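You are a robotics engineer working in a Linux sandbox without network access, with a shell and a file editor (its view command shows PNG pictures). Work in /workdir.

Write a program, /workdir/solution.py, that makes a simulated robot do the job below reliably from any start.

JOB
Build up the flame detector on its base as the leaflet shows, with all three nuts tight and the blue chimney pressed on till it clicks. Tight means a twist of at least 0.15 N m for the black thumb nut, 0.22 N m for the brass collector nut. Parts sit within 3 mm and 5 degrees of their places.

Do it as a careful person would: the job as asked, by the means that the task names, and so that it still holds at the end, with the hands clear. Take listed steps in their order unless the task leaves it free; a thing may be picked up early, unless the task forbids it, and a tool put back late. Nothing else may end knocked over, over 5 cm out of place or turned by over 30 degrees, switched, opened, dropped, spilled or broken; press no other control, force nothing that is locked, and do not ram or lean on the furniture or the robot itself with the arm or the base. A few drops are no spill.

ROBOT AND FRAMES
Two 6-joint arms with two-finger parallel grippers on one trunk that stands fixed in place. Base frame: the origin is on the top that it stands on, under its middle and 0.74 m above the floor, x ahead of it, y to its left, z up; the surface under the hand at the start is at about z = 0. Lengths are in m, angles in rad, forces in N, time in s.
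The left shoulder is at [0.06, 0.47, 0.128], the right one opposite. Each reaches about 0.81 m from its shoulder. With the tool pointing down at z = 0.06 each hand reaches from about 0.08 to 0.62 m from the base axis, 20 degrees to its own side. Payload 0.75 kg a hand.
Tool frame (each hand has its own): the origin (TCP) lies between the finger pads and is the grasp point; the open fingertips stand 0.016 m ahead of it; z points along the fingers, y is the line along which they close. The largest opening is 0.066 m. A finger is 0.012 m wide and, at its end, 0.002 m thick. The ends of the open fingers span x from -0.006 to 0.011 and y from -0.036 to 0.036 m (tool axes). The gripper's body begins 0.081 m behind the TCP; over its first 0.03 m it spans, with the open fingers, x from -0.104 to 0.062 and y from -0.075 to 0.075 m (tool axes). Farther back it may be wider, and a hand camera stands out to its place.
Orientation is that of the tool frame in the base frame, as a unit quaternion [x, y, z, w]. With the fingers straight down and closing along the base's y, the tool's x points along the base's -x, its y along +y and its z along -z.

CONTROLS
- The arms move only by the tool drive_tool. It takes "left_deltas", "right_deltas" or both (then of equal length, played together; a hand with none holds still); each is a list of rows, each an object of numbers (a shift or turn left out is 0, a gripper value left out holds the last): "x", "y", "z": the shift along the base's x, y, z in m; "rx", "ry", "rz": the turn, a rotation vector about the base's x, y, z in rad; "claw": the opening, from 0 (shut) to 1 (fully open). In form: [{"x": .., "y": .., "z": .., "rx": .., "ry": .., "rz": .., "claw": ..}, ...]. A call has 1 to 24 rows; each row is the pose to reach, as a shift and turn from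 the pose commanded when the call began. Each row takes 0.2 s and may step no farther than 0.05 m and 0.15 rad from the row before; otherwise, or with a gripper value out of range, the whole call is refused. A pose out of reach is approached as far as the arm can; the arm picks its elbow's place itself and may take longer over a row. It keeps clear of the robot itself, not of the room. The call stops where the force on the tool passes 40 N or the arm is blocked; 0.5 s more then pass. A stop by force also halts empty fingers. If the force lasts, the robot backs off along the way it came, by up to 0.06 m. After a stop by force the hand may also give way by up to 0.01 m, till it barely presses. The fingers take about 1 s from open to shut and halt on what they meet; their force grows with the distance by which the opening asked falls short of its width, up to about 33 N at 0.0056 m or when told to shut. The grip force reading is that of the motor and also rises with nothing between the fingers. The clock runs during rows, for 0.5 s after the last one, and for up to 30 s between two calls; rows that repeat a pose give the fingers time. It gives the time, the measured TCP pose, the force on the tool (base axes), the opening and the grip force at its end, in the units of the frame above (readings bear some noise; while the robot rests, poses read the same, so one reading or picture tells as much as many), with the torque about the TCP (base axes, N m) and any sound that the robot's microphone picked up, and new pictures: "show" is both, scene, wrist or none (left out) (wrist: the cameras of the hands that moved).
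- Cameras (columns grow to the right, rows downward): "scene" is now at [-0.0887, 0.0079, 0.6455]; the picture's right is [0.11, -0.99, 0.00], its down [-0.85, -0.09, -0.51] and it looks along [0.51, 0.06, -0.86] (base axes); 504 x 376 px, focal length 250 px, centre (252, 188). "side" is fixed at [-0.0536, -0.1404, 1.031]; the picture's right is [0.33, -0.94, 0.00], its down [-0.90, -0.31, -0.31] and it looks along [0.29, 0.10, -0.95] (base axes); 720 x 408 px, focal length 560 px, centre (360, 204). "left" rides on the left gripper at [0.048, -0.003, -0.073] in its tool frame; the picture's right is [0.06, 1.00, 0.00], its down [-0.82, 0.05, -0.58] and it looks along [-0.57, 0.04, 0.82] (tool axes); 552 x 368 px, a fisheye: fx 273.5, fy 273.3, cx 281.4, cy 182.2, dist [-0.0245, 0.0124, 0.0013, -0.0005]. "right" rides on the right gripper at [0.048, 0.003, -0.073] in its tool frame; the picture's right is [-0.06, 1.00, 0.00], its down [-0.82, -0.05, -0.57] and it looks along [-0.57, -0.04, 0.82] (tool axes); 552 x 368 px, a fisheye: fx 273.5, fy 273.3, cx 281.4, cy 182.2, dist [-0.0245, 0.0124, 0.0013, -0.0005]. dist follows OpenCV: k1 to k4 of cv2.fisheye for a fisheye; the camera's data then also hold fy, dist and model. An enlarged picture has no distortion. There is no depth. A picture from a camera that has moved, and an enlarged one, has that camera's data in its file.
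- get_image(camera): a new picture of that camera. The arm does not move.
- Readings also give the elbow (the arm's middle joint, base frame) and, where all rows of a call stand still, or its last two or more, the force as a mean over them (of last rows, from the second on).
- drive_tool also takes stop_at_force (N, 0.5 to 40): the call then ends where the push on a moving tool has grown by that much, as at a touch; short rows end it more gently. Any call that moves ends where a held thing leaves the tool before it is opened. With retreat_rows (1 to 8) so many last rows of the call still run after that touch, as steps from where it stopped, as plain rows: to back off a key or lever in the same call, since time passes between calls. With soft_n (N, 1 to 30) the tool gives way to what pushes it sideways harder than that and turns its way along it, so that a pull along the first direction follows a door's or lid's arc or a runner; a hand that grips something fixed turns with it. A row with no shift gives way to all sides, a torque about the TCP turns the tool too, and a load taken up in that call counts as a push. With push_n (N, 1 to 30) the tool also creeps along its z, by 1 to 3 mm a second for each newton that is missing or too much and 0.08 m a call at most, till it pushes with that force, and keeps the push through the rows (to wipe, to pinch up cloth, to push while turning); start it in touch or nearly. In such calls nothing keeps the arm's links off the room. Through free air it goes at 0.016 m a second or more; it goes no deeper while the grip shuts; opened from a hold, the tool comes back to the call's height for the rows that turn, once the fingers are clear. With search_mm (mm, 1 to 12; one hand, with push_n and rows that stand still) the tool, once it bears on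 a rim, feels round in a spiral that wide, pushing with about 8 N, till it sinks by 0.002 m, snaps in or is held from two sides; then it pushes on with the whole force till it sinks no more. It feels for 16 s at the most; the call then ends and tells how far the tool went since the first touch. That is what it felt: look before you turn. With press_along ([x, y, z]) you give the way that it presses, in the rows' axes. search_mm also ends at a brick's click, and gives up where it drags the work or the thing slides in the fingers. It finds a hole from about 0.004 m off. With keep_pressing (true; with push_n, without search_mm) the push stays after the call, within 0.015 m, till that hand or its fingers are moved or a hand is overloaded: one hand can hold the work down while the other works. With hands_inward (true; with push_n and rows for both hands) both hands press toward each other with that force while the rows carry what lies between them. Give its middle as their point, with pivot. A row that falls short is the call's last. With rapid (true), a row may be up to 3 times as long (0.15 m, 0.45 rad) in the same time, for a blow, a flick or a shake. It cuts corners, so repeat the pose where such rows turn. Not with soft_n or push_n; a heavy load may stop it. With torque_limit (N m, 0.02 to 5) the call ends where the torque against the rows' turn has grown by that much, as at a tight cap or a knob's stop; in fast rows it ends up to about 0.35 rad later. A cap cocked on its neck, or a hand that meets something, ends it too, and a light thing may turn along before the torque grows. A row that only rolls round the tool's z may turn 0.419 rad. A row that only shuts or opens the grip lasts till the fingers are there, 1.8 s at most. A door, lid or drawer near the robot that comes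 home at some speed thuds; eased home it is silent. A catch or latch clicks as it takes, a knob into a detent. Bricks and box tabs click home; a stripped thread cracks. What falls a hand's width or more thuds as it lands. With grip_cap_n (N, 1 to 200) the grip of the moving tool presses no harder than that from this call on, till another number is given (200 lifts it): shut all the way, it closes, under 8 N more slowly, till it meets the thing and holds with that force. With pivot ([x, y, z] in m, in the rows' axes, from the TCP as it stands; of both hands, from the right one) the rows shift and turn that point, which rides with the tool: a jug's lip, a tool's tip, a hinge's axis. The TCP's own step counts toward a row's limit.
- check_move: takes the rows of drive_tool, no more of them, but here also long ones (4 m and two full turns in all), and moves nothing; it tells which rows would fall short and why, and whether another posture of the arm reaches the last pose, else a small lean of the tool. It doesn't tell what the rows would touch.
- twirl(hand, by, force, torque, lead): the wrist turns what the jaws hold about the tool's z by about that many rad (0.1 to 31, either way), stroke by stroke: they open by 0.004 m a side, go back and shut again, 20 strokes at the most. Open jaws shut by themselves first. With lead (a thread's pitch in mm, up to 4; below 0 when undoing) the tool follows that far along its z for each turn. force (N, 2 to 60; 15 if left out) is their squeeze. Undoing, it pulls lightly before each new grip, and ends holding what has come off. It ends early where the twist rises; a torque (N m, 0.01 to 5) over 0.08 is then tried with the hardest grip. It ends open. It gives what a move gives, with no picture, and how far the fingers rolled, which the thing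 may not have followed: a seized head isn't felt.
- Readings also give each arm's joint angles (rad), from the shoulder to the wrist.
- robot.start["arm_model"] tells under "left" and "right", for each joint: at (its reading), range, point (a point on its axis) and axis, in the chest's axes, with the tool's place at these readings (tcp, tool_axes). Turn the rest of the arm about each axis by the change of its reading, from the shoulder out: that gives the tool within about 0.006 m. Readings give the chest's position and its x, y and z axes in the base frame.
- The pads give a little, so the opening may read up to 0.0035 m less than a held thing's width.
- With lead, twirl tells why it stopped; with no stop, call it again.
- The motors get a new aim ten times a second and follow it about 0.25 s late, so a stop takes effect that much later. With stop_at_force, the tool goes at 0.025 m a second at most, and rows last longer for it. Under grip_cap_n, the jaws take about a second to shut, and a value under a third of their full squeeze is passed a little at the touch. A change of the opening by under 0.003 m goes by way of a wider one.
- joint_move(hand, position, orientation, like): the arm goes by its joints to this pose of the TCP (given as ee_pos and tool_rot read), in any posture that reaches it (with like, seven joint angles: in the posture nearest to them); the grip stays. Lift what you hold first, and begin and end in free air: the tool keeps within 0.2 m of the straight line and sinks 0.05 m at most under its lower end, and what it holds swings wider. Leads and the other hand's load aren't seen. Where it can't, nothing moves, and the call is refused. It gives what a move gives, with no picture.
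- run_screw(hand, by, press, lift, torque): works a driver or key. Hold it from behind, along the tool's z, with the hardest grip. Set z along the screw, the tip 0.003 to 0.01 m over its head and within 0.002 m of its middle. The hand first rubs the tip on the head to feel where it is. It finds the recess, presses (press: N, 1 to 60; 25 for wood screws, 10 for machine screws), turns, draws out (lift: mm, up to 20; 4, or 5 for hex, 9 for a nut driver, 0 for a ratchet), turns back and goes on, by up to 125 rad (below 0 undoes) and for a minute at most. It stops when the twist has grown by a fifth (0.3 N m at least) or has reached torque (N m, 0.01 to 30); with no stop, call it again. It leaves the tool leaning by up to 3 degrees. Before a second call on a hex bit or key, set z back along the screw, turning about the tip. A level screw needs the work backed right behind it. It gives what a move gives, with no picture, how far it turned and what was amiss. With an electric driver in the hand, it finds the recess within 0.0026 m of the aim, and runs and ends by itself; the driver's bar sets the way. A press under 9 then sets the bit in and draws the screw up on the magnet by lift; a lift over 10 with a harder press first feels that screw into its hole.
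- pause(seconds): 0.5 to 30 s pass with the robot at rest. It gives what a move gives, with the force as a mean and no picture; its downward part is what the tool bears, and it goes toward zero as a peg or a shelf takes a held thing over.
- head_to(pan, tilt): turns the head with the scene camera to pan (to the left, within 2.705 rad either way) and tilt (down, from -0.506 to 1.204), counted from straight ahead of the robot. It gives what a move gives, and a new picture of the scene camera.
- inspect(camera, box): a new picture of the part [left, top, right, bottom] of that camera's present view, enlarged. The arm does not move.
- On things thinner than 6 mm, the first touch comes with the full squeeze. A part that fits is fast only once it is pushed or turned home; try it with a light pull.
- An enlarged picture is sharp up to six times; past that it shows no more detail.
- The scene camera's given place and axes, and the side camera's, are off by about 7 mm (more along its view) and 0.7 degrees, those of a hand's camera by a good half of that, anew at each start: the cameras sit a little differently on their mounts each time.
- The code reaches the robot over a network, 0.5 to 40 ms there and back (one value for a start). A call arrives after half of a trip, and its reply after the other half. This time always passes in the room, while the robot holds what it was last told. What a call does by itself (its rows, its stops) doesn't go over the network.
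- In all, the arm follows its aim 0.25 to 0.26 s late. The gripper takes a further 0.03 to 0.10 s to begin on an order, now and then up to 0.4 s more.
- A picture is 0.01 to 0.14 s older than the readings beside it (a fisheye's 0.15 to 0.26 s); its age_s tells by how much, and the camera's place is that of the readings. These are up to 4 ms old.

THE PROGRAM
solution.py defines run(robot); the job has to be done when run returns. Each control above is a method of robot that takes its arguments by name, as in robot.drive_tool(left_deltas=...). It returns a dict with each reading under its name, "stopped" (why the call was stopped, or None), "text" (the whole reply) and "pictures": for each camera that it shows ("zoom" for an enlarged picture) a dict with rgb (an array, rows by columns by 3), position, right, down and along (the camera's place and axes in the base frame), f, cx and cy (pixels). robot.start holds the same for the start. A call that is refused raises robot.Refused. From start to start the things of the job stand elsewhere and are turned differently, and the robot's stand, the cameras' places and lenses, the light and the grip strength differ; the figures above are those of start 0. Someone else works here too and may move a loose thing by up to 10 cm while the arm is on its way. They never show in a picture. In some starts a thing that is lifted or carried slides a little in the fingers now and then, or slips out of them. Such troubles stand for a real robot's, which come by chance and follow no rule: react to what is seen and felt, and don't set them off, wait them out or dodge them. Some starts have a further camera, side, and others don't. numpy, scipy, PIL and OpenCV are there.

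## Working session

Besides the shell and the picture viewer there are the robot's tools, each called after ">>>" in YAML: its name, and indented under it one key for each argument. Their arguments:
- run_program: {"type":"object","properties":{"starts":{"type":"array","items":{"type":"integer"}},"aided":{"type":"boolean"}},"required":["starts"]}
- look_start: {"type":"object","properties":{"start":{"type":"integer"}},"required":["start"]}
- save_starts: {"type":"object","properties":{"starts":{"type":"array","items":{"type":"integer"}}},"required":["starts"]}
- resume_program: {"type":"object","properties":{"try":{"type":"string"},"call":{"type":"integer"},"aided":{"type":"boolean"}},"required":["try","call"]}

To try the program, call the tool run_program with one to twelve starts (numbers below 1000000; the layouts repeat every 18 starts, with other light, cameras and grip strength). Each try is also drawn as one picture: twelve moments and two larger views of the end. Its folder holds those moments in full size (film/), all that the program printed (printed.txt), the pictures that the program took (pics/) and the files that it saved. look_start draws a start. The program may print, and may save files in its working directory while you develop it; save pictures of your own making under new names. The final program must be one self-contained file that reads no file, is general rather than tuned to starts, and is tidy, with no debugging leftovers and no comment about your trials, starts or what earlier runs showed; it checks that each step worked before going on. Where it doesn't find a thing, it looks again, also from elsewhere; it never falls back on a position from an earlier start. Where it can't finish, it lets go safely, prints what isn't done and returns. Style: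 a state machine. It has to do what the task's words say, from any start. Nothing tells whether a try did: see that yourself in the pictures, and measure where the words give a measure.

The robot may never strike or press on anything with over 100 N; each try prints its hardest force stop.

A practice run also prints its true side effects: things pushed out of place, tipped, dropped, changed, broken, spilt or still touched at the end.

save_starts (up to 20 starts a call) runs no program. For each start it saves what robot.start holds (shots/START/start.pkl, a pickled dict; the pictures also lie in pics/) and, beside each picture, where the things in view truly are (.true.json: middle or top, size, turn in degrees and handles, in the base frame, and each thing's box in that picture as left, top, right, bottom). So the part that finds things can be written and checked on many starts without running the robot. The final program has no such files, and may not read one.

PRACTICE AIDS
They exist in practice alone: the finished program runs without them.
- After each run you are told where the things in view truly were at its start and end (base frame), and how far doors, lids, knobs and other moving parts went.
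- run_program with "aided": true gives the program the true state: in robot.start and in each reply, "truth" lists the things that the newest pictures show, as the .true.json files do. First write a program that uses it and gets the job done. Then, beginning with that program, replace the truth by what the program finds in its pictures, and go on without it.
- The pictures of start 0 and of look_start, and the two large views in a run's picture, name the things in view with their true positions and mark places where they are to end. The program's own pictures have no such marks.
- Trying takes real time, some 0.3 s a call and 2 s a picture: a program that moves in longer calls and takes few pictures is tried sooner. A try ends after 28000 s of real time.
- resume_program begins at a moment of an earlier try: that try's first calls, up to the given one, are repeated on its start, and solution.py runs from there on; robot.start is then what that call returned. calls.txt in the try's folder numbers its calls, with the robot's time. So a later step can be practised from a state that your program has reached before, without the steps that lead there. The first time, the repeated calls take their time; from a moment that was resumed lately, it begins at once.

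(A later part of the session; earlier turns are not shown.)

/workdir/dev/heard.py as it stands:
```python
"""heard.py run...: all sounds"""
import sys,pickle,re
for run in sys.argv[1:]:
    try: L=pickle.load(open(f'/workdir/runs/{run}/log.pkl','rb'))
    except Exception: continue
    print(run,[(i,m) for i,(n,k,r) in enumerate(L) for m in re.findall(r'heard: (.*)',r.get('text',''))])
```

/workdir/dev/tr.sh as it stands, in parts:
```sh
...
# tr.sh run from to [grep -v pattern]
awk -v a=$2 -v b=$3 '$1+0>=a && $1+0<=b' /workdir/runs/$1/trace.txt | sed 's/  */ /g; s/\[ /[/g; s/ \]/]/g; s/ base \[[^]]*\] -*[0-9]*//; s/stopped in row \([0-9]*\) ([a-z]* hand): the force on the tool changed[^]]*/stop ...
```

>>> run_program:
  starts: [100,101,102,103,104,105,106,107,108,109]
  aided: false

```text
start 100: the program ran to its end; ended at 1340 s after 693 calls; force stops 0; side effects: none; picture: runs/020_start100/film.png
truly, at the start (base frame, m): flame jet middle [0.379, -0.069, 0.02], turned -61.0 degrees; red gasket middle [0.231, 0.24, 0.019], turned -89.0 degrees; detector housing middle [0.343, 0.254, 0.036], turned -76.0 degrees; white insulator middle [0.188, -0.396, 0.016], turned -17.0 degrees; collector tube middle [0.237, -0.247, 0.043], turned 99.0 degrees; white insulator middle [0.363, -0.425, 0.006], turned -129.0 degrees; black thumb nut middle [0.323, -0.24, 0.017], turned 1.0 degrees; black thumb nut middle [0.151, 0.035, 0.007], turned -27.0 degrees; brass collector nut middle [0.38, 0.022, 0.017], turned 151.0 degrees; blue chimney middle [0.163, -0.205, 0.014], turned 79.0 degrees; housing board middle [0.267, 0.202, 0.013], turned -89.0 degrees; detector base middle [0.255, -0.04, 0.03], turned -90.0 degrees; collector board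 middle [0.26, -0.29, 0.016], turned -90.0 degrees; teal t-shirt middle [0.558, 0.141, 0.054]; detector leaflet middle [0.528, -0.254, 0.133], turned -93.0 degrees; white laundry tub middle [0.56, 0.13, 0.038], turned -90.0 degrees
truly, at the end (base frame, m): flame jet middle [0.254, -0.04, 0.052], turned -88.0 degrees; red gasket middle [0.255, -0.04, 0.045], turned -90.0 degrees; detector housing middle [0.253, -0.04, 0.072], turned -90.0 degrees; white insulator middle [0.254, -0.04, 0.1], turned -2.0 degrees; collector tube middle [0.255, -0.04, 0.1], turned 129.0 degrees; white insulator middle [0.255, -0.04, 0.114], turned 52.0 degrees; black thumb nut middle [0.262, 0.008, 0.059], turned -72.0 degrees; black thumb nut middle [0.262, -0.088, 0.059], turned -102.0 degrees; brass collector nut middle [0.255, -0.04, 0.107], turned 90.0 degrees; blue chimney middle [0.255, -0.04, 0.138], turned 123.0 degrees; collector board middle [0.26, -0.29, 0.016], turned -90.0 degrees; housing board middle [0.267, 0.202, 0.013], turned -89.0 degrees; detector leaflet middle [0.528, -0.254, 0.133], turned -93.0 degrees
Step 8: the fingers missed the white insulator.
The flame detector is built up.
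calls 694 wall 2517 cpu 235

start 101: the program ran to its end; ended at 1272 s after 652 calls; force stops 0; side effects: none; picture: runs/020_start101/film.png
truly, at the start (base frame, m): flame jet middle [0.37, -0.036, 0.02], turned 54.0 degrees; red gasket middle [0.237, 0.353, 0.019], turned -93.0 degrees; detector housing middle [0.123, 0.329, 0.026], turned -92.0 degrees; white insulator middle [0.308, -0.2, 0.016], turned 97.0 degrees; collector tube middle [0.332, 0.066, 0.033], turned -129.0 degrees; white insulator middle [0.114, -0.316, 0.006], turned -164.0 degrees; black thumb nut middle [0.267, -0.348, 0.007], turned 117.0 degrees; black thumb nut middle [0.138, -0.098, 0.007], turned -28.0 degrees; brass collector nut middle [0.226, -0.061, 0.017], turned 44.0 degrees; blue chimney middle [0.265, -0.26, 0.024], turned 18.0 degrees; detector base middle [0.255, 0.06, 0.03], turned -90.0 degrees; detector leaflet middle [0.522, -0.163, 0.133], turned -100.0 degrees; collector board middle [0.26, -0.19, 0.016], turned -90.0 degrees; housing board middle [0.27, 0.313, 0.013], turned -93.0 degrees; teal t-shirt middle [0.558, 0.241, 0.054]; white laundry tub middle [0.56, 0.23, 0.038], turned -90.0 degrees
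truly, at the end (base frame, m): flame jet middle [0.255, 0.061, 0.052], turned 45.0 degrees; red gasket middle [0.255, 0.061, 0.045], turned -90.0 degrees; detector housing middle [0.253, 0.06, 0.072], turned -89.0 degrees; white insulator middle [0.255, 0.06, 0.1], turned -126.0 degrees; collector tube middle [0.255, 0.06, 0.1], turned -111.0 degrees; white insulator middle [0.255, 0.06, 0.114], turned 70.0 degrees; black thumb nut middle [0.262, 0.108, 0.059], turned 64.0 degrees; black thumb nut middle [0.263, 0.012, 0.059], turned -130.0 degrees; brass collector nut middle [0.255, 0.06, 0.107], turned 15.0 degrees; blue chimney middle [0.255, 0.06, 0.138], turned 48.0 degrees; housing board middle [0.27, 0.313, 0.013], turned -93.0 degrees; collector board middle [0.26, -0.19, 0.016], turned -90.0 degrees; teal t-shirt middle [0.558, 0.241, 0.054]; detector leaflet middle [0.522, -0.163, 0.133], turned -100.0 degrees; white laundry tub middle [0.56, 0.23, 0.038], turned -90.0 degrees; detector base middle [0.255, 0.06, 0.03], turned -90.0 degrees
The flame detector is built up.
calls 653 wall 2311 cpu 215

start 102: the program ran to its end; ended at 1356 s after 709 calls; force stops 0; side effects: none; picture: runs/020_start102/film.png
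truly, at the start (base frame, m): flame jet middle [0.292, 0.207, 0.02], turned -129.0 degrees; red gasket middle [0.233, 0.358, 0.019], turned -84.0 degrees; detector housing middle [0.367, 0.445, 0.032], turned 81.0 degrees; white insulator middle [0.04, -0.2, 0.006], turned -15.0 degrees; collector tube middle [0.258, -0.369, 0.033], turned 117.0 degrees; white insulator middle [0.312, -0.337, 0.006], turned -78.0 degrees; black thumb nut middle [0.364, -0.111, 0.007], turned -42.0 degrees; black thumb nut middle [0.137, -0.006, 0.007], turned -169.0 degrees; brass collector nut middle [0.196, -0.364, 0.017], turned -142.0 degrees; blue chimney middle [0.272, -0.109, 0.024], turned -3.0 degrees; detector base middle [0.255, 0.06, 0.03], turned -90.0 degrees; collector board middle [0.26, -0.19, 0.016], turned -90.0 degrees; detector leaflet middle [0.538, -0.153, 0.133], turned -80.0 degrees; teal t-shirt middle [0.558, 0.241, 0.054]; housing board middle [0.273, 0.324, 0.013], turned -84.0 degrees; white laundry tub middle [0.56, 0.23, 0.038], turned -90.0 degrees
truly, at the end (base frame, m): flame jet middle [0.255, 0.06, 0.052], turned -150.0 degrees; red gasket middle [0.255, 0.06, 0.045], turned -90.0 degrees; detector housing middle [0.253, 0.06, 0.072], turned -90.0 degrees; white insulator middle [0.255, 0.06, 0.1], turned 29.0 degrees; collector tube middle [0.255, 0.06, 0.1], turned 146.0 degrees; white insulator middle [0.255, 0.061, 0.114], turned -66.0 degrees; black thumb nut middle [0.263, 0.108, 0.059], turned -81.0 degrees; black thumb nut middle [0.263, 0.012, 0.059], turned 94.0 degrees; brass collector nut middle [0.255, 0.06, 0.107], turned -153.0 degrees; blue chimney middle [0.255, 0.06, 0.138], turned 72.0 degrees; housing board middle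 [0.273, 0.324, 0.013], turned -84.0 degrees; collector board middle [0.26, -0.19, 0.016], turned -90.0 degrees; teal t-shirt middle [0.558, 0.241, 0.054]; white laundry tub middle [0.56, 0.23, 0.038], turned -90.0 degrees; detector base middle [0.255, 0.06, 0.03], turned -90.0 degrees; detector leaflet middle [0.538, -0.153, 0.133], turned -80.0 degrees
The flame detector is built up.
calls 710 wall 2449 cpu 239

start 103: the program ran to its end; ended at 1951 s after 1049 calls; force stops 0; side effects: none; picture: runs/020_start103/film.png
truly, at the start (base frame, m): flame jet middle [0.244, 0.289, 0.03], turned -74.0 degrees; red gasket middle [0.237, 0.367, 0.019], turned -91.0 degrees; detector housing middle [0.341, 0.334, 0.036], turned 177.0 degrees; white insulator middle [0.129, -0.328, 0.006], turned 98.0 degrees; collector tube middle [0.205, -0.398, 0.033], turned -126.0 degrees; white insulator middle [0.307, -0.343, 0.006], turned -111.0 degrees; black thumb nut middle [0.358, 0.069, 0.007], turned 138.0 degrees; black thumb nut middle [0.304, -0.063, 0.011], turned -2.0 degrees; brass collector nut middle [0.356, -0.211, 0.022], turned -7.0 degrees; blue chimney middle [0.374, -0.118, 0.014], turned -23.0 degrees; collector board middle [0.26, -0.19, 0.016], turned -90.0 degrees; detector leaflet middle [0.541, -0.172, 0.133], turned -95.0 degrees; teal t-shirt middle [0.558, 0.241, 0.054]; housing board middle [0.272, 0.328, 0.013], turned -91.0 degrees; detector base middle [0.255, 0.06, 0.03], turned -90.0 degrees; white laundry tub middle [0.56, 0.23, 0.038], turned -90.0 degrees
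truly, at the end (base frame, m): flame jet middle [0.252, 0.064, 0.052], turned -31.0 degrees; red gasket middle [0.251, 0.064, 0.045], turned -92.0 degrees; detector housing middle [0.249, 0.065, 0.072], turned -93.0 degrees; white insulator middle [0.251, 0.065, 0.114], turned -102.0 degrees; collector tube middle [0.252, 0.064, 0.1], turned 173.0 degrees; white insulator middle [0.251, 0.064, 0.1], turned 27.0 degrees; black thumb nut middle [0.258, 0.016, 0.059], turned 141.0 degrees; black thumb nut middle [0.262, 0.111, 0.059], turned -91.0 degrees; brass collector nut middle [0.252, 0.065, 0.107], turned 10.0 degrees; blue chimney middle [0.252, 0.065, 0.138], turned -13.0 degrees; housing board middle [0.272, 0.328, 0.013], turned -91.0 degrees; collector board middle [0.26, -0.19, 0.016], turned -90.0 degrees; teal t-shirt middle [0.558, 0.241, 0.054]; detector leaflet middle [0.541, -0.172, 0.133], turned -95.0 degrees; white laundry tub middle [0.56, 0.23, 0.038], turned -90.0 degrees; detector base middle [0.252, 0.064, 0.03], turned -93.0 degrees
The blue chimney does not sit right.
The flame detector is built up.
calls 1050 wall 3451 cpu 353

start 104: the program ran to its end; ended at 1327 s after 676 calls; force stops 0; side effects: none; picture: runs/020_start104/film.png
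truly, at the start (base frame, m): flame jet middle [0.176, 0.256, 0.02], turned -46.0 degrees; red gasket middle [0.224, 0.348, 0.019], turned -90.0 degrees; detector housing middle [0.334, 0.217, 0.036], turned 175.0 degrees; white insulator middle [0.366, -0.078, 0.006], turned 118.0 degrees; collector tube middle [0.087, -0.151, 0.033], turned 117.0 degrees; white insulator middle [0.149, -0.059, 0.006], turned -162.0 degrees; black thumb nut middle [0.366, 0.122, 0.007], turned 91.0 degrees; black thumb nut middle [0.185, 0.135, 0.007], turned 96.0 degrees; brass collector nut middle [0.147, -0.223, 0.017], turned 156.0 degrees; blue chimney middle [0.229, -0.043, 0.011], turned -4.0 degrees; collector board middle [0.26, -0.19, 0.016], turned -90.0 degrees; detector leaflet middle [0.539, -0.176, 0.133], turned -80.0 degrees; detector base middle [0.255, 0.06, 0.03], turned -90.0 degrees; housing board middle [0.26, 0.31, 0.013], turned -90.0 degrees; teal t-shirt middle [0.558, 0.241, 0.054]; white laundry tub middle [0.56, 0.23, 0.038], turned -90.0 degrees
truly, at the end (base frame, m): flame jet middle [0.255, 0.061, 0.052], turned -12.0 degrees; red gasket middle [0.254, 0.061, 0.045], turned -90.0 degrees; detector housing middle [0.253, 0.06, 0.072], turned -90.0 degrees; white insulator middle [0.255, 0.06, 0.114], turned 159.0 degrees; collector tube middle [0.255, 0.06, 0.1], turned 131.0 degrees; white insulator middle [0.255, 0.059, 0.1], turned -150.0 degrees; black thumb nut middle [0.262, 0.109, 0.059], turned 99.0 degrees; black thumb nut middle [0.262, 0.013, 0.059], turned -153.0 degrees; brass collector nut middle [0.255, 0.06, 0.107], turned -27.0 degrees; blue chimney middle [0.255, 0.06, 0.138], turned -61.0 degrees; housing board middle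 [0.26, 0.31, 0.013], turned -90.0 degrees; collector board middle [0.26, -0.19, 0.016], turned -90.0 degrees; teal t-shirt middle [0.558, 0.241, 0.054]; detector leaflet middle [0.539, -0.176, 0.133], turned -80.0 degrees; white laundry tub middle [0.56, 0.23, 0.038], turned -90.0 degrees; detector base middle [0.254, 0.061, 0.03], turned -90.0 degrees
The flame detector is built up.
calls 677 wall 2399 cpu 229

start 105: the program ran to its end; ended at 1381 s after 768 calls; force stops 0; side effects: none; picture: runs/020_start105/film.png
truly, at the start (base frame, m): flame jet middle [0.165, -0.104, 0.02], turned -15.0 degrees; red gasket middle [0.219, 0.244, 0.019], turned -91.0 degrees; detector housing middle [0.326, 0.163, 0.036], turned -61.0 degrees; white insulator middle [0.201, -0.155, 0.006], turned 120.0 degrees; collector tube middle [0.134, -0.031, 0.033], turned -129.0 degrees; white insulator middle [0.303, -0.267, 0.016], turned 158.0 degrees; black thumb nut middle [0.274, -0.216, 0.017], turned -111.0 degrees; black thumb nut middle [0.337, -0.026, 0.007], turned -26.0 degrees; brass collector nut middle [0.148, -0.323, 0.018], turned 97.0 degrees; blue chimney middle [0.233, -0.347, 0.024], turned -101.0 degrees; detector base middle [0.255, -0.04, 0.03], turned -90.0 degrees; teal t-shirt middle [0.558, 0.141, 0.054]; housing board middle [0.254, 0.206, 0.013], turned -91.0 degrees; white laundry tub middle [0.56, 0.13, 0.038], turned -90.0 degrees; collector board middle [0.26, -0.29, 0.016], turned -90.0 degrees; detector leaflet middle [0.543, -0.264, 0.133], turned -105.0 degrees
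truly, at the end (base frame, m): flame jet middle [0.253, -0.042, 0.052], turned -32.0 degrees; red gasket middle [0.254, -0.043, 0.045], turned -91.0 degrees; detector housing middle [0.252, -0.043, 0.072], turned -91.0 degrees; white insulator middle [0.254, -0.043, 0.114], turned 72.0 degrees; collector tube middle [0.254, -0.043, 0.1], turned -164.0 degrees; white insulator middle [0.254, -0.043, 0.1], turned 178.0 degrees; black thumb nut middle [0.26, -0.091, 0.059], turned -77.0 degrees; black thumb nut middle [0.263, 0.005, 0.059], turned 100.0 degrees; brass collector nut middle [0.254, -0.043, 0.107], turned 7.0 degrees; blue chimney middle [0.254, -0.043, 0.138], turned -60.0 degrees; collector board middle [0.26, -0.29, 0.016], turned -90.0 degrees; housing board middle [0.254, 0.206, 0.013], turned -91.0 degrees; detector leaflet middle [0.543, -0.264, 0.133], turned -105.0 degrees
The flame detector is built up.
calls 769 wall 2613 cpu 253

start 106: the program ran to its end; ended at 2085 s after 1084 calls; force stops 1, the hardest at 40 N; side effects: none; picture: runs/020_start106/film.png
truly, at the start (base frame, m): flame jet middle [0.216, 0.437, 0.02], turned 151.0 degrees; red gasket middle [0.224, 0.348, 0.019], turned -90.0 degrees; detector housing middle [0.144, 0.223, 0.032], turned -14.0 degrees; white insulator middle [0.135, -0.364, 0.006], turned -52.0 degrees; collector tube middle [0.135, 0.151, 0.033], turned -58.0 degrees; white insulator middle [0.305, -0.281, 0.016], turned 136.0 degrees; black thumb nut middle [0.313, -0.176, 0.017], turned -70.0 degrees; black thumb nut middle [0.364, -0.293, 0.007], turned 122.0 degrees; brass collector nut middle [0.141, -0.039, 0.017], turned 61.0 degrees; blue chimney middle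 [0.156, -0.233, 0.014], turned -70.0 degrees; housing board middle [0.26, 0.31, 0.013], turned -90.0 degrees; collector board middle [0.26, -0.19, 0.016], turned -90.0 degrees; detector leaflet middle [0.527, -0.132, 0.133], turned -82.0 degrees; teal t-shirt middle [0.558, 0.241, 0.054]; white laundry tub middle [0.56, 0.23, 0.038], turned -90.0 degrees; detector base middle [0.255, 0.06, 0.03], turned -90.0 degrees
truly, at the end (base frame, m): flame jet middle [0.255, 0.062, 0.052], turned 90.0 degrees; red gasket middle [0.254, 0.062, 0.045], turned -91.0 degrees; detector housing middle [0.253, 0.062, 0.072], turned -91.0 degrees; white insulator middle [0.255, 0.063, 0.114], turned 155.0 degrees; collector tube middle [0.255, 0.062, 0.1], turned -14.0 degrees; white insulator middle [0.255, 0.062, 0.1], turned 44.0 degrees; black thumb nut middle [0.262, 0.014, 0.059], turned -22.0 degrees; black thumb nut middle [0.263, 0.11, 0.059], turned -142.0 degrees; brass collector nut middle [0.255, 0.062, 0.107], turned 116.0 degrees; blue chimney middle [0.255, 0.062, 0.138], turned 149.0 degrees; housing board middle [0.26, 0.31, 0.013], turned -90.0 degrees; collector board middle [0.26, -0.19, 0.016], turned -90.0 degrees; teal t-shirt middle [0.558, 0.241, 0.054]; white laundry tub middle [0.56, 0.23, 0.038], turned -90.0 degrees; detector base middle [0.255, 0.062, 0.03], turned -91.0 degrees; detector leaflet middle [0.527, -0.132, 0.133], turned -82.0 degrees
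The blue chimney does not sit right.
The blue chimney does not sit right.
The flame detector is built up.
calls 1085 wall 3737 cpu 361

start 107: the program ran to its end; ended at 1275 s after 667 calls; force stops 0; side effects: none; picture: runs/020_start107/film.png
truly, at the start (base frame, m): flame jet middle [0.148, 0.333, 0.02], turned -17.0 degrees; red gasket middle [0.224, 0.348, 0.019], turned -90.0 degrees; detector housing middle [0.142, 0.19, 0.032], turned -120.0 degrees; white insulator middle [0.169, -0.186, 0.006], turned 71.0 degrees; collector tube middle [0.348, 0.152, 0.033], turned 40.0 degrees; white insulator middle [0.227, -0.132, 0.016], turned -6.0 degrees; black thumb nut middle [0.169, 0.038, 0.007], turned 46.0 degrees; black thumb nut middle [0.348, 0.035, 0.007], turned -32.0 degrees; brass collector nut middle [0.363, -0.133, 0.022], turned 94.0 degrees; blue chimney middle [0.167, -0.012, 0.014], turned 28.0 degrees; housing board middle [0.26, 0.31, 0.013], turned -90.0 degrees; collector board middle [0.264, -0.204, 0.016], turned -88.0 degrees; detector leaflet middle [0.557, -0.152, 0.133], turned -94.0 degrees; teal t-shirt middle [0.558, 0.241, 0.054]; white laundry tub middle [0.56, 0.23, 0.038], turned -90.0 degrees
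truly, at the end (base frame, m): flame jet middle [0.254, 0.061, 0.052], turned -30.0 degrees; red gasket middle [0.254, 0.061, 0.045], turned -91.0 degrees; detector housing middle [0.253, 0.061, 0.072], turned -90.0 degrees; white insulator middle [0.254, 0.061, 0.1], turned -82.0 degrees; collector tube middle [0.255, 0.061, 0.1], turned 9.0 degrees; white insulator middle [0.254, 0.061, 0.114], turned -21.0 degrees; black thumb nut middle [0.261, 0.013, 0.059], turned 124.0 degrees; black thumb nut middle [0.262, 0.109, 0.059], turned -86.0 degrees; brass collector nut middle [0.255, 0.061, 0.107], turned 129.0 degrees; blue chimney middle [0.255, 0.061, 0.138], turned 27.0 degrees; housing board middle [0.26, 0.31, 0.013], turned -90.0 degrees; collector board middle [0.264, -0.204, 0.016], turned -88.0 degrees; teal t-shirt middle [0.558, 0.241, 0.054]; white laundry tub middle [0.56, 0.23, 0.038], turned -90.0 degrees; detector base middle [0.254, 0.061, 0.03], turned -91.0 degrees; detector leaflet middle [0.557, -0.152, 0.133], turned -94.0 degrees
The flame detector is built up.
calls 668 wall 2388 cpu 215

start 108: the program ran to its end; ended at 1484 s after 774 calls; force stops 0; side effects: none; picture: runs/020_start108/film.png
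truly, at the start (base frame, m): flame jet middle [0.338, -0.033, 0.02], turned -18.0 degrees; red gasket middle [0.223, 0.352, 0.019], turned -89.0 degrees; detector housing middle [0.336, 0.236, 0.036], turned -108.0 degrees; white insulator middle [0.348, -0.128, 0.011], turned 129.0 degrees; collector tube middle [0.149, 0.057, 0.033], turned -52.0 degrees; white insulator middle [0.063, -0.245, 0.006], turned 155.0 degrees; black thumb nut middle [0.327, -0.329, 0.007], turned 52.0 degrees; black thumb nut middle [0.155, -0.337, 0.007], turned -126.0 degrees; brass collector nut middle [0.254, -0.299, 0.027], turned -146.0 degrees; blue chimney middle [0.38, -0.065, 0.014], turned -178.0 degrees; detector base middle [0.255, 0.06, 0.03], turned -90.0 degrees; detector leaflet middle [0.537, -0.122, 0.133], turned -92.0 degrees; collector board middle [0.26, -0.19, 0.016], turned -90.0 degrees; teal t-shirt middle [0.558, 0.241, 0.054]; housing board middle [0.259, 0.315, 0.013], turned -89.0 degrees; white laundry tub middle [0.56, 0.23, 0.038], turned -90.0 degrees
truly, at the end (base frame, m): flame jet middle [0.254, 0.061, 0.052], turned -16.0 degrees; red gasket middle [0.255, 0.062, 0.045], turned -90.0 degrees; detector housing middle [0.253, 0.062, 0.072], turned -90.0 degrees; white insulator middle [0.255, 0.062, 0.114], turned 142.0 degrees; collector tube middle [0.255, 0.062, 0.1], turned -53.0 degrees; white insulator middle [0.255, 0.062, 0.1], turned -2.0 degrees; black thumb nut middle [0.262, 0.013, 0.059], turned 56.0 degrees; black thumb nut middle [0.262, 0.109, 0.059], turned 113.0 degrees; brass collector nut middle [0.255, 0.062, 0.107], turned -134.0 degrees; blue chimney middle [0.255, 0.062, 0.138], turned -164.0 degrees; housing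 board middle [0.259, 0.315, 0.013], turned -89.0 degrees; collector board middle [0.26, -0.19, 0.016], turned -90.0 degrees; teal t-shirt middle [0.558, 0.241, 0.054]; white laundry tub middle [0.56, 0.23, 0.038], turned -90.0 degrees; detector base middle [0.254, 0.061, 0.03], turned -90.0 degrees; detector leaflet middle [0.537, -0.122, 0.133], turned -92.0 degrees
The flame detector is built up.
calls 775 wall 2735 cpu 242

start 109: the program ran to its end; ended at 1520 s after 774 calls; force stops 0; side effects: none; picture: runs/020_start109/film.png
truly, at the start (base frame, m): flame jet middle [0.128, -0.146, 0.02], turned 19.0 degrees; red gasket middle [0.219, 0.25, 0.019], turned -90.0 degrees; detector housing middle [0.355, 0.296, 0.033], turned -78.0 degrees; white insulator middle [0.371, -0.218, 0.006], turned -19.0 degrees; collector tube middle [0.174, 0.004, 0.033], turned 105.0 degrees; white insulator middle [0.297, -0.422, 0.006], turned 141.0 degrees; black thumb nut middle [0.236, -0.155, 0.007], turned -107.0 degrees; black thumb nut middle [0.185, -0.328, 0.017], turned -7.0 degrees; brass collector nut middle [0.37, -0.096, 0.017], turned 29.0 degrees; blue chimney middle [0.183, -0.266, 0.024], turned -142.0 degrees; detector base middle [0.255, -0.04, 0.03], turned -90.0 degrees; collector board middle [0.26, -0.29, 0.016], turned -90.0 degrees; detector leaflet middle [0.571, -0.238, 0.133], turned -99.0 degrees; housing board middle [0.255, 0.212, 0.013], turned -90.0 degrees; teal t-shirt middle [0.558, 0.141, 0.054]; white laundry tub middle [0.56, 0.13, 0.038], turned -90.0 degrees
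truly, at the end (base frame, m): flame jet middle [0.25, -0.051, 0.052], turned 27.0 degrees; red gasket middle [0.25, -0.051, 0.045], turned -95.0 degrees; detector housing middle [0.248, -0.05, 0.072], turned -95.0 degrees; white insulator middle [0.25, -0.05, 0.1], turned -25.0 degrees; collector tube middle [0.251, -0.05, 0.1], turned 99.0 degrees; white insulator middle [0.25, -0.05, 0.114], turned 136.0 degrees; black thumb nut middle [0.262, -0.004, 0.059], turned -10.0 degrees; black thumb nut middle [0.253, -0.099, 0.059], turned -86.0 degrees; brass collector nut middle [0.25, -0.05, 0.107], turned 11.0 degrees; blue chimney middle [0.25, -0.05, 0.138], turned -132.0 degrees; collector board middle [0.26, -0.29, 0.016], turned -90.0 degrees; housing board middle [0.255, 0.212, 0.013], turned -90.0 degrees; detector leaflet middle [0.571, -0.238, 0.133], turned -99.0 degrees
Step 4: the right hand has come down on something.
Step 6: the white insulator is not where it was seen.
The flame detector is built up.
calls 775 wall 2754 cpu 333
```

```bash
cd /workdir; R=$(cd runs; ls -d 020*); python3 dev/heard.py $R | cut -c1-220; cat dev/tt.py | head -30; python3 dev/tt.py $R | cut -c1-200 | head -60
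```

```text
020_start100 [(682, 'snap')]
020_start101 [(641, 'snap')]
020_start102 [(698, 'snap')]
020_start103 [(809, 'snap'), (811, 'pop'), (832, 'snap'), (834, 'pop'), (848, 'snap'), (849, 'pop'), (1037, 'snap')]
020_start104 [(664, 'snap')]
020_start105 [(757, 'snap')]
020_start106 [(677, 'snap'), (679, 'pop'), (697, 'snap'), (699, 'pop'), (711, 'snap'), (712, 'pop'), (913, 'snap'), (915, 'pop'), (933, 'snap'), (935, 'pop'), (947, 'snap'), (948, 'pop'), (1073, 'snap')]
020_start107 [(656, 'snap')]
020_start108 [(763, 'snap')]
020_start109 [(763, 'snap')]
"""tt.py run... : the strokes round each tightening"""
import sys,re
for run in sys.argv[1:]:
    L=[l for l in open(f'/workdir/runs/{run}/trace.txt')]; out=[]
    for l in L:
        m=re.search(r'^(\d+)\s+roll \[(.*?)\] M (\S+) w (\S+) tcp \[(.*?)\] F .*? g (\d+).*?(?:TRUE \[(.*?)\] yaw (-?\d+))?(?: tilt.*)?$',l.strip())
        if m:
            p=list(map(float,m[5].split())); t=list(map(float,m[7].split())) if m[7] else [0,0,0]
            out.append(('r',int(m[1]),m[2],float(m[3]),float(m[4]),p[0]-t[0],p[1]-t[1],int(m[6]),int(m[8] or 0)))
        elif 'tighten' in l or 'between' in l or '== SCREW' in l: out.append(('t',l.strip()[:70]))
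    for k,o in enumerate(out):
        if o[0]!='t' or 'SCREW' in o[1]: continue
        a=k-1
        while a>=0 and out[a][0]=='r' and out[a][2].count('(')==1: a-=1
        s=' '.join('%s%.2f/%d/(%.0f,%.0f)'%('S' if r[2].count('(')==2 else '',r[3],r[8],r[5],r[6]) for r in out[max(a-2,0):k] if r[0]=='r')
        print(run[4:],o[1][:45],'g',out[k-1][7] if out[k-1][0]=='r' else '',s)
start100 217   tighten rolled 0.33 fast True idle 0.01 g 29 S0.07/0/(7,-48) S0.11/0/(5,-52) S0.00/0/(7,-49) 0.14/0/(7,-49) 0.11/0/(6,-48) 0.16/0/(6,-48) 0.23/0/(6,-49) 0.23/0/(7,-49) 0.26/0/(7,-49) 0.
start100 334   tighten rolled 0.17 fast True idle 0.04 g 29 S0.04/0/(8,51) 0.17/0/(11,52) S-0.01/0/(6,50) 0.26/0/(6,50) 0.23/0/(6,50) 0.24/0/(6,50) 0.26/0/(6,50)
start100 646   tighten rolled 0.15 fast True idle 0.05 g 29 S0.04/0/(-0,0) 0.21/0/(-1,-0) S-0.02/0/(-1,1) 0.32/0/(-1,1) 0.34/0/(-1,1) 0.43/0/(-1,1)
start101 233   tighten rolled 0.33 fast True idle 0.02 g 34 S0.07/0/(9,-46) S0.08/0/(12,-39) S-0.00/0/(7,-47) 0.16/0/(6,-46) 0.19/0/(7,-46) 0.20/0/(7,-46) 0.19/0/(7,-46) 0.20/0/(7,-46) 0.22/0/(7,-46) 
start101 353   tighten rolled 0.29 fast True idle 0.03 g 33 0.05/0/(8,50) S0.18/0/(7,50) S-0.02/0/(7,50) 0.20/0/(7,50) 0.17/0/(7,51) 0.21/0/(7,51) 0.19/0/(7,51) 0.24/0/(7,51) 0.26/0/(7,51) 0.23/0/(7,5
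start101 604   tighten rolled 0.25 fast True idle 0.02 g 33 0.05/0/(1,-0) S0.17/0/(1,-0) S0.00/0/(1,-0) 0.07/0/(1,0) 0.34/0/(2,0) 0.32/0/(2,0) 0.36/0/(2,0)
start102 223   tighten rolled 0.15 fast True idle 0.01 g 33 S0.08/0/(9,-46) S0.11/0/(10,-45) S-0.01/0/(6,-47) 0.26/0/(6,-47) 0.26/0/(6,-47) 0.23/0/(6,-47)
start102 373   tighten rolled 0.17 fast True idle 0.02 g 33 0.06/0/(9,49) S0.23/0/(8,49) S-0.03/0/(7,49) 0.24/0/(7,49) 0.25/0/(7,49) 0.21/0/(7,49) 0.25/0/(7,49)
start102 656   tighten rolled 0.23 fast True idle 0.01 g 32 0.05/0/(1,1) S0.16/0/(1,0) S-0.02/0/(1,0) 0.18/0/(1,0) 0.30/0/(1,0) 0.29/0/(1,0) 0.31/0/(1,0) 0.35/0/(1,0)
start103 217   tighten rolled 0.17 fast True idle 0.01 g 33 S0.04/0/(8,-47) S0.15/0/(7,-48) S0.01/0/(6,-47) 0.22/0/(6,-47) 0.23/0/(6,-47) 0.22/0/(6,-47) 0.25/0/(6,-47)
start103 338   tighten rolled 0.27 fast True idle 0.02 g 33 S0.03/0/(8,52) S0.12/0/(10,54) S-0.03/0/(6,52) 0.18/0/(6,52) 0.22/0/(6,52) 0.20/0/(6,52) 0.21/0/(6,52) 0.19/0/(6,52) 0.22/0/(6,52) 0.28/0/(6
start103 773   tighten rolled 0.35 fast True idle 0.02 g 30 0.08/0/(2,2) S0.18/0/(-0,-0) S-0.02/0/(2,1) 0.27/0/(3,1) 0.25/0/(2,1) 0.17/0/(2,1) 0.10/0/(2,1) 0.40/0/(2,0) 0.46/0/(2,0)
start103 999   tighten rolled 0.34 fast True idle 0.02 g 30 0.06/0/(-2,-1) 0.20/0/(-0,3) S-0.00/0/(0,1) 0.22/0/(1,1) 0.16/0/(1,1) 0.07/0/(1,1) 0.42/0/(2,0) 0.44/0/(2,0)
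start104 217   tighten rolled 0.15 fast True idle 0.01 g 33 S0.08/0/(9,-45) S0.31/0/(11,-38) S-0.00/0/(6,-48) 0.23/0/(6,-48) 0.28/0/(6,-48) 0.27/0/(6,-48)
start104 288   tighten rolled 0.34 fast False idle -0. g 33 S0.02/0/(8,50) S0.07/0/(9,51) S-0.03/0/(6,50) 0.04/0/(6,50) 0.04/0/(6,50) 0.04/0/(7,50) 0.04/0/(7,50)
start104 294   tighten rolled 0.36 fast False idle -0. g 33 S0.07/0/(9,51) S-0.01/0/(7,50) 0.03/0/(7,50) 0.01/0/(7,50) 0.04/0/(7,50) 0.04/0/(7,50)
start104 306   tighten rolled 0.36 fast False idle -0. g 34 S0.05/0/(9,51) S0.07/0/(9,50) S-0.01/0/(6,50) 0.06/0/(6,50) 0.01/0/(7,50) 0.01/0/(7,50) 0.01/0/(7,51)
start104 323   tighten rolled 0.35 fast False idle -0. g 32 S0.04/0/(8,50) S0.07/0/(8,49) S-0.02/0/(6,50) 0.02/0/(6,51) 0.03/0/(6,51) 0.05/0/(6,51) 0.02/0/(6,51)
start104 330   tighten rolled 0.15 fast True idle -0.0 g 33 S0.01/0/(8,50) S0.05/0/(11,54) S0.00/0/(6,50) 0.25/0/(6,50) 0.23/0/(6,50) 0.23/0/(6,50)
start104 618   tighten rolled 0.12 fast True idle 0.03 g 34 0.07/0/(1,0) 0.07/0/(5,3) S0.01/0/(2,-0) 0.45/0/(2,-0) 0.42/0/(2,-0)
start105 215   tighten rolled 0.35 fast True idle 0.03 g 31 S0.08/0/(5,-49) S0.07/0/(4,-52) S0.01/0/(6,-49) 0.14/0/(6,-49) 0.05/0/(6,-49) 0.22/0/(6,-49) 0.22/0/(6,-49) 0.25/0/(6,-49) 0.26/0/(6,-49) 0.
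start105 310   tighten rolled 0.27 fast True idle 0.01 g 31 S0.06/0/(5,48) S0.13/0/(3,46) S0.02/0/(8,48) 0.21/0/(8,48) 0.23/0/(8,47) 0.19/0/(8,47) 0.22/0/(8,47) 0.07/0/(8,47) 0.18/0/(7,46)
start105 721   tighten rolled 0.12 fast True idle 0.00 g 31 0.09/0/(-3,-2) 0.15/0/(-9,1) S0.06/0/(0,0) 0.44/0/(0,0) 0.45/0/(0,0)
start106 216   tighten rolled 0.38 fast True idle 0.03 g 33 S0.03/0/(9,-45) S0.09/0/(11,-42) S-0.02/0/(6,-46) 0.14/0/(5,-45) 0.16/0/(5,-45) 0.17/0/(5,-44) 0.19/0/(5,-44) 0.22/0/(5,-44) 0.24/0/(6,-44) 
start106 314   tighten rolled 0.18 fast True idle 0.02 g 34 S0.07/0/(11,52) S-0.01/0/(16,57) S-0.03/0/(7,50) 0.21/0/(7,50) 0.26/0/(7,50) 0.20/0/(7,51) 0.27/0/(7,51)
start106 640   tighten rolled 0.48 fast True idle 0.02 g 29 0.06/0/(3,2) S0.24/0/(1,1) S-0.00/0/(2,1) 0.30/0/(2,1) 0.26/0/(2,1) 0.29/0/(2,1) 0.27/0/(2,1) 0.23/0/(2,1) 0.18/0/(2,1) 0.09/0/(1,1) 0.25/0/
start106 881   tighten rolled 0.45 fast True idle 0.00 g 33 S0.05/0/(0,1) 0.13/0/(1,1) S-0.04/0/(0,1) 0.11/0/(-1,1) 0.16/0/(-1,1) 0.16/0/(-1,1) 0.21/0/(-1,1) 0.23/0/(-1,1) 0.30/0/(-1,1) 0.28/0/(-1,1) 
start106 1043   tighten rolled 0.12 fast True idle 0.0 g 32 S-0.00/0/(-2,4) 0.08/0/(2,6) S0.05/0/(3,1) 0.46/0/(3,1) 0.47/0/(3,1)
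start107 212   tighten rolled 0.21 fast True idle 0.03 g 32 S0.07/0/(8,-46) S0.05/0/(12,-38) S-0.03/0/(5,-47) 0.26/0/(5,-47) 0.21/0/(5,-46) 0.19/0/(5,-46) 0.25/0/(5,-46) 0.31/0/(5,-46)
start107 282   tighten rolled 0.43 fast False idle -0. g 33 S0.02/0/(8,49) 0.08/0/(9,49) S0.00/0/(7,49) 0.02/0/(7,49) 0.08/0/(7,50) 0.05/0/(7,50) 0.03/0/(7,50) 0.06/0/(8,49)
start107 311   tighten rolled 0.36 fast False idle -0. g 33 S0.02/0/(7,50) 0.08/0/(8,50) S-0.02/0/(7,50) 0.03/0/(7,50) 0.05/0/(7,50) 0.02/0/(7,50) 0.03/0/(7,50)
start107 332   tighten rolled 0.35 fast False idle -0. g 33 S0.03/0/(7,50) 0.08/0/(8,50) S0.01/0/(7,49) 0.04/0/(7,49) 0.03/0/(7,49) 0.05/0/(7,49) 0.04/0/(7,49)
start107 343   tighten rolled 0.25 fast True idle -0.0 g 33 S0.05/0/(7,50) 0.08/0/(10,51) S0.01/0/(6,50) 0.13/0/(6,50) 0.18/0/(6,50) 0.19/0/(6,50) 0.19/0/(6,50) 0.22/0/(6,50) 0.22/0/(6,50)
start107 623   tighten rolled 0.33 fast True idle 0.02 g 29 S0.07/0/(1,1) 0.22/0/(1,6) S-0.01/0/(2,1) 0.32/0/(3,1) 0.30/0/(3,1) 0.29/0/(3,1) 0.27/0/(3,1) 0.24/0/(3,1) 0.11/0/(3,1) 0.37/0/(2,1)
start108 217   tighten rolled 0.17 fast True idle 0.03 g 33 S0.02/0/(7,-48) S0.14/0/(7,-48) S0.04/0/(6,-48) 0.23/0/(6,-48) 0.24/0/(6,-48) 0.22/0/(6,-48) 0.28/0/(6,-48)
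start108 242   tighten rolled 0.20 fast True idle 0.03 g 33 0.03/0/(8,-47) S0.21/0/(10,-43) S-0.01/0/(7,-47) 0.20/0/(7,-47) 0.22/0/(7,-48) 0.23/0/(7,-47) 0.25/0/(7,-48) 0.26/0/(7,-47)
start108 316   tighten rolled 0.36 fast False idle 0.0 g 33 S0.06/0/(8,49) S0.09/0/(8,50) S-0.01/0/(7,50) 0.05/0/(7,50) 0.07/0/(7,50) 0.03/0/(7,50) 0.06/0/(7,50)
start108 351   tighten rolled 0.41 fast True idle 0.01 g 33 S0.07/0/(7,49) S0.09/0/(10,52) S-0.02/0/(6,50) 0.18/0/(6,50) 0.12/0/(7,50) 0.05/0/(7,50) 0.12/0/(7,50) 0.19/0/(7,50) 0.22/0/(7,50) 0.24/0/(7
start108 725   tighten rolled 0.25 fast True idle 0.01 g 34 0.06/0/(-0,-1) S0.22/0/(0,1) S-0.06/0/(2,1) 0.06/0/(2,1) 0.31/0/(3,0) 0.38/0/(3,0) 0.44/0/(3,0)
start109 319   tighten rolled 0.49 fast True idle 0.01 g 24 S0.07/0/(6,-50) S0.13/0/(6,-50) S-0.00/0/(7,-50) 0.09/0/(7,-50) 0.12/0/(7,-50) 0.12/0/(7,-50) 0.16/0/(7,-50) 0.17/0/(7,-50) 0.18/0/(7,-50) 0
start109 416   tighten rolled 0.34 fast True idle 0.02 g 24 S0.02/0/(6,47) S0.12/0/(6,47) S0.02/0/(8,47) 0.15/0/(8,47) 0.15/0/(8,47) 0.17/0/(7,47) 0.23/0/(7,47) 0.24/0/(7,47) 0.20/0/(7,47) 0.24/0/(7,4
start109 447   tighten rolled 0.45 fast True idle 0.02 g 24 0.00/0/(6,48) S0.27/0/(4,44) S0.02/0/(8,48) 0.17/0/(8,47) 0.13/0/(8,47) 0.10/0/(8,46) 0.13/0/(8,47) 0.18/0/(8,47) 0.19/0/(8,47) 0.25/0/(8,47
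start109 732   tighten rolled 0.49 fast True idle 0.01 g 24 0.07/0/(0,0) S0.18/0/(0,0) S0.02/0/(-0,0) 0.27/0/(-0,0) 0.28/0/(-0,0) 0.25/0/(-1,1) 0.29/0/(-1,1) 0.24/0/(-1,1) 0.23/0/(-1,1) 0.19/0/(-1,1) 
```

```bash
cd /workdir && for s in 100 101 102 103 104 105 106 107 108 109; do echo -n "-- $s"; grep -E 'tube off|== CENTRE|  push .*|placed.*p \[.* 8[5789]\.[0-9]\]' runs/020_start$s/trace.txt | sed 's/  */ /g' | awk '/CENTRE/{printf "\n  CENTRE@%s",$1; c=1; next} /push/{next} /placed/{if(c)printf " |"; next}{printf " %s(%s)", $4, $9}'; echo; done; timeout 400 python3 dev/t_tube.py 020_start103 020_start106 | cut -c1-260
```

```text
-- 100
  CENTRE@557 | 0.31(-0.73) 0.33(-0.78) 0.32(-0.75) 0.33(-0.77) 0.33(-0.75) 0.32(-0.73) 0.31(-0.74) 0.14(-0.63) 0.06(-0.54) | 0.50(0.01) 0.48(-0.06) 0.49(0.07) 0.48(0.03) 0.10(0.08) | 0.12(-0.12) | |
-- 101
  CENTRE@537 -0.60(0.51) -0.58(0.51) -0.59(0.54) 0.16(0.46) | -0.55(0.06) -0.58(0.01) -0.07(-0.02) | 0.03(-0.03) |
-- 102
  CENTRE@567 | 0.57(0.59) 0.60(0.58) 0.58(0.62) 0.20(0.63) -0.20(0.60) | -0.71(-0.31) -0.75(-0.34) -0.71(-0.31) -0.27(-0.26) -0.26(-0.26) -0.31(-0.25) -0.14(-0.21) -0.14(-0.20) -0.10(-0.22) | -0.11(-0.04) | |
-- 103
  CENTRE@525 | -1.00(0.47) -1.00(0.36) -0.57(0.44) -0.18(0.42) -0.17(0.40) -0.16(0.40) -0.17(0.38) -0.16(0.40) -0.17(0.37) -0.15(0.35) -0.15(0.33) -0.16(0.34) -0.16(0.33) | -0.47(-0.30) -0.47(-0.32) -0.27(-0.32) -0.34(-0.31) -0.36(-0.31) -0.81(-0.44) -0.81(-0.43) -0.81(-0.46) | -0.27(0.66) -0.28(0.58) -0.26(0.66) -0.26(0.64) -0.25(0.65) -0.26(0.64) -0.19(0.55) -0.19(0.54) -0.16(0.49) -0.13(0.42) -0.11(0.39) | -0.52(-0.23) -0.53(-0.34) -0.54(-0.25) -0.49(-0.23) -0.49(-0.23) -0.55(-0.22) -0.56(-0.23) -0.60(-0.25) | -0.06(0.41) | -0.59(-0.23) -0.58(-0.29) -0.59(-0.25) -0.85(-0.39) -0.88(-0.38) -0.85(-0.39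) -0.84(-0.35) | -0.17(0.67) | -0.82(-0.34) -0.82(-0.45) -0.84(-0.32) -0.82(-0.32) -0.83(-0.33) -0.86(-0.32) -0.85(-0.34) |
  CENTRE@886 | -0.32(0.66) -0.33(0.62) -0.02(0.42) | -0.56(-0.14) -0.57(-0.22) -0.56(-0.18) -0.56(-0.18) -0.57(-0.21) -0.57(-0.19) -0.56(-0.20) -0.57(-0.17) | -0.01(0.39) | -0.56(-0.15) -0.56(-0.21) -0.03(-0.24) | -0.12(-0.11) |
-- 104
  CENTRE@522 | -0.15(0.36) -0.45(-0.18) -0.49(-0.28) -0.19(-0.20) -0.20(-0.20) -0.20(-0.21) -0.05(-0.32) | -0.26(-0.04) -0.26(-0.09) -0.26(-0.03) -0.20(-0.03) -0.21(-0.02) -0.19(-0.02) -0.07(0.04) -0.02(-0.02) |
-- 105
  CENTRE@490 | 0.44(-0.50) 0.46(-0.59) 0.46(-0.49) 0.47(-0.48) 0.31(-0.49) 0.31(-0.49) 0.32(-0.51) 0.32(-0.49) 0.28(-0.55) 0.27(-0.54) | 0.41(0.24) 0.37(0.13) 0.36(0.23) 0.36(0.22) 0.07(0.29) | 0.29(-0.26) 0.31(-0.33) 0.30(-0.25) 0.31(-0.27) 0.31(-0.34) 0.31(-0.31) 0.29(-0.35) 0.32(-0.40) 0.29(-0.38) 0.28(-0.41) 0.27(-0.40) | 0.19(0.04) | 0.27(-0.40) 0.28(-0.46) 0.28(-0.37) 0.28(-0.40) 0.27(-0.41) 0.28(-0.45) 0.43(-0.41) 0.58(-0.41) 0.55(-0.38) 0.57(-0.38) | 0.23(0.46) 0.20(0.39) 0.20(0.51) 0.20(0.48) 0.20(0.48) 0.18(0.48) -0.20(0.50) | 0.57(-0.05) 0.59(-0.11) 0.58(-0.00) 0.48(-0.08) 0.48(-0.06) 0.41(-0.13) 0.04(-0.36) | 0.16(-0.05) | |
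-- 106
  CENTRE@504 | 0.06(0.47) | -0.58(0.03) -0.60(-0.07) 0.32(0.07) | 0.09(-0.38) | 0.34(0.00) 0.35(-0.08) 0.34(0.02) -0.78(-0.00) 0.09(0.72) | -0.77(0.05) -0.79(-0.08) 0.24(0.07) | 0.12(-0.30) 0.26(0.02) 0.26(-0.05) 0.26(0.03) 0.26(0.02) -0.62(-0.01) |
  CENTRE@745 | 0.19(0.47) | -0.52(0.13) -0.55(0.01) 0.32(0.08) | 0.15(-0.40) | 0.34(0.05) 0.36(-0.05) 0.33(0.10) 0.34(0.05) -0.32(0.04) | 0.15(0.28) | -0.32(0.11) -0.34(0.04) 0.36(0.11) | 0.16(-0.44) | 0.38(0.08) 0.39(0.00) 0.28(0.09) 0.28(0.09) -0.86(0.06) | | |
  CENTRE@980 | 0.15(0.65) | -0.71(0.08) -0.73(-0.02) -0.32(0.10) 0.11(0.07) | 0.13(-0.17) | |
-- 107
  CENTRE@525 | -0.14(-0.38) | 0.25(-0.27) 0.26(-0.32) 0.25(-0.25) 0.25(-0.25) 0.23(-0.25) 0.14(-0.19) 0.14(-0.19) -0.63(-0.04) | 0.09(0.53) | -0.62(-0.02) -0.64(-0.08) -0.15(-0.04) 0.04(-0.03) | 0.09(-0.17) |
-- 108
  CENTRE@551 | 0.04(-0.83) | 0.72(-0.11) 0.73(-0.17) 0.72(-0.11) 0.28(-0.10) 0.27(-0.11) 0.25(-0.09) 0.25(-0.09) 0.25(-0.10) 0.25(-0.10) 0.25(-0.10) 0.25(-0.11) | 0.06(-0.37) | 0.25(-0.09) 0.27(-0.14) 0.25(-0.09) 0.26(-0.08) 0.27(-0.08) 0.26(-0.11) 0.21(-0.13) 0.18(-0.13) 0.20(-0.12) 0.27(-0.10) 0.22(-0.08) 0.21(-0.08) | 0.09(-0.37) | 0.21(-0.08) 0.24(-0.14) 0.22(-0.03) 0.24(-0.04) 0.23(-0.05) 0.24(-0.07) 0.24(-0.07) 0.15(-0.07) 0.11(-0.07) | 0.09(-0.25) |
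-- 109
  CENTRE@653 | 0.21(-0.42) 0.23(-0.50) 0.22(-0.41) -0.19(-0.45) 0.32(-0.24) 0.31(-0.36) 0.31(-0.25) 0.31(-0.27) -0.10(-0.23) | -0.18(-0.00)
020_start103 ['snap'] 0.30  | h 90.4 own cross  0.44 along  1.12 (0.77 0.63) [-0.69 -0.99]  wat  0.96 [-0.85 -0.46] | h 86.4 own cross  0.29 along -0.09 (0.88 0.75) [ 0.06 -0.3 ]  wat  0.23 [ 0.16 -0.22]
020_start106 ['snap'] 0.15  | h 90.5 own cross -0.23 along  0.67 (0.75 0.65) [-0.69 -0.18]  wat -0.51 [-0.62 -0.22] | h 85.7 own cross -0.10 along  0.12 (0.80 0.73) [-0.13  0.08]  wat  0.01 [-0.19 -0.53]
```

```bash
cd /workdir && f(){ awk -v a=$2 -v b=$3 '$1+0>=a && $1+0<=b' runs/$1/trace.txt | sed 's/  */ /g; s/\[ /[/g; s/ \]/]/g' | awk '/tube off/{sub(/raw.*x /,"x "); sub(/xy.*above/,"above"); sub(/sup.*tool/,"tool"); print; next} / grip /{printf "%s %s w %s g %s -> ",$2,$3,$5,$7} / push /{print $1,"push"}'; }; f 020_start106 510 605; echo; f 020_start103 566 600; grep -B3 -A4 STOPPED runs/020_start106/trace.txt | sed 's/  */ /g' | cut -c1-200; grep -n "40 N\|passed" runs/020_start106/trace.txt | cut -c1-250
```

```text
511 tube off 0.06 x 0.47 above 6.0 tool [-4.6 -0.1 32.2]
518 tube off -0.58 x 0.03 above 6.2 tool [1.3 1.1 34.1]
520 push
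521 tube off -0.60 x -0.07 above 6.0 tool [2.8 -2. 18.3]
grip 17.49 w 16.9 g 0.0 -> 524 tube off 0.32 x 0.07 above 6.2 tool [2.5 -2.1 16.6]
532 tube off 0.09 x -0.38 above 6.2 tool [-2.1 0.2 44.4]
539 tube off 0.34 x 0.00 above 6.0 tool [0.8 1.8 35.1]
542 push
543 tube off 0.35 x -0.08 above 5.9 tool [3.6 3.3 19.5]
grip 19.69 w 20.0 g 0.0 -> 546 tube off 0.34 x 0.02 above 6.1 tool [2.9 2.9 17.9]
grip 18.15 w 17.6 g 0.0 -> 549 tube off -0.78 x -0.00 above 6.1 tool [2.3 2.7 16.9]
557 tube off 0.09 x 0.72 above 6.1 tool [-0.4 0.6 44.3]
564 tube off -0.77 x 0.05 above 6.1 tool [-0.9 2.4 34.3]
569 push
570 tube off -0.79 x -0.08 above 5.9 tool [3.6 -2.3 20.5]
grip 18.23 w 17.8 g 0.1 -> 573 tube off 0.24 x 0.07 above 6.1 tool [3.4 -2.7 18.7]
581 tube off 0.12 x -0.30 above 6.2 tool [-2. 1.4 45.2]
588 tube off 0.26 x 0.02 above 6.0 tool [0.7 3.4 34.7]
593 push
594 tube off 0.26 x -0.05 above 5.9 tool [3.5 2.9 19.1]
grip 18.75 w 19.3 g 0.0 -> 597 tube off 0.26 x 0.03 above 6.1 tool [2.6 2.6 16.8]
grip 17.68 w 18.0 g 0.0 -> 600 tube off 0.26 x 0.02 above 6.1 tool [1.5 2.5 16.1]
grip 16.76 w 17.4 g 0.1 -> 603 tube off -0.62 x -0.01 above 6.0 tool [2.5 4. 15.8]

567 tube off -0.16 x 0.34 above 6.6 tool [5.4 -4.6 16.7]
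grip 17.93 w 18.2 g 0.0 -> 570 tube off -0.16 x 0.33 above 6.6 tool [5.1 -5. 16.8]
578 tube off -0.47 x -0.30 above 6.6 tool [0.3 -0.2 43.3]
580 push
581 tube off -0.47 x -0.32 above 6.6 tool [4.1 -2.6 18.9]
grip 18.63 w 18.0 g 0.1 -> 584 tube off -0.27 x -0.32 above 6.7 tool [3.5 -2.4 16.6]
grip 17.72 w 18.3 g 0.5 -> 587 tube off -0.34 x -0.31 above 6.6 tool [2.4 -4.1 16.4]
grip 20.36 w 20.3 g 0.1 -> 590 tube off -0.36 x -0.31 above 6.6 tool [2.6 -4.1 16.5]
grip 19.74 w 20.3 g 0.7 -> 593 tube off -0.81 x -0.44 above 6.6 tool [3. -4.6 16.1]
596 tube off -0.81 x -0.43 above 6.7 tool [3.9 -0.7 15.7]
599 tube off -0.81 x -0.46 above 6.6 tool [3.8 -0.8 15.5]
95:151   push [-0.  -0.1 -8. ] went [-0.4  0.2 -5.1] F [2.  2.5 0.4] w 20.1 ['stopped in row 6 (right hand): the force on the tool passed its limit at 40 N (the reading'] 
```

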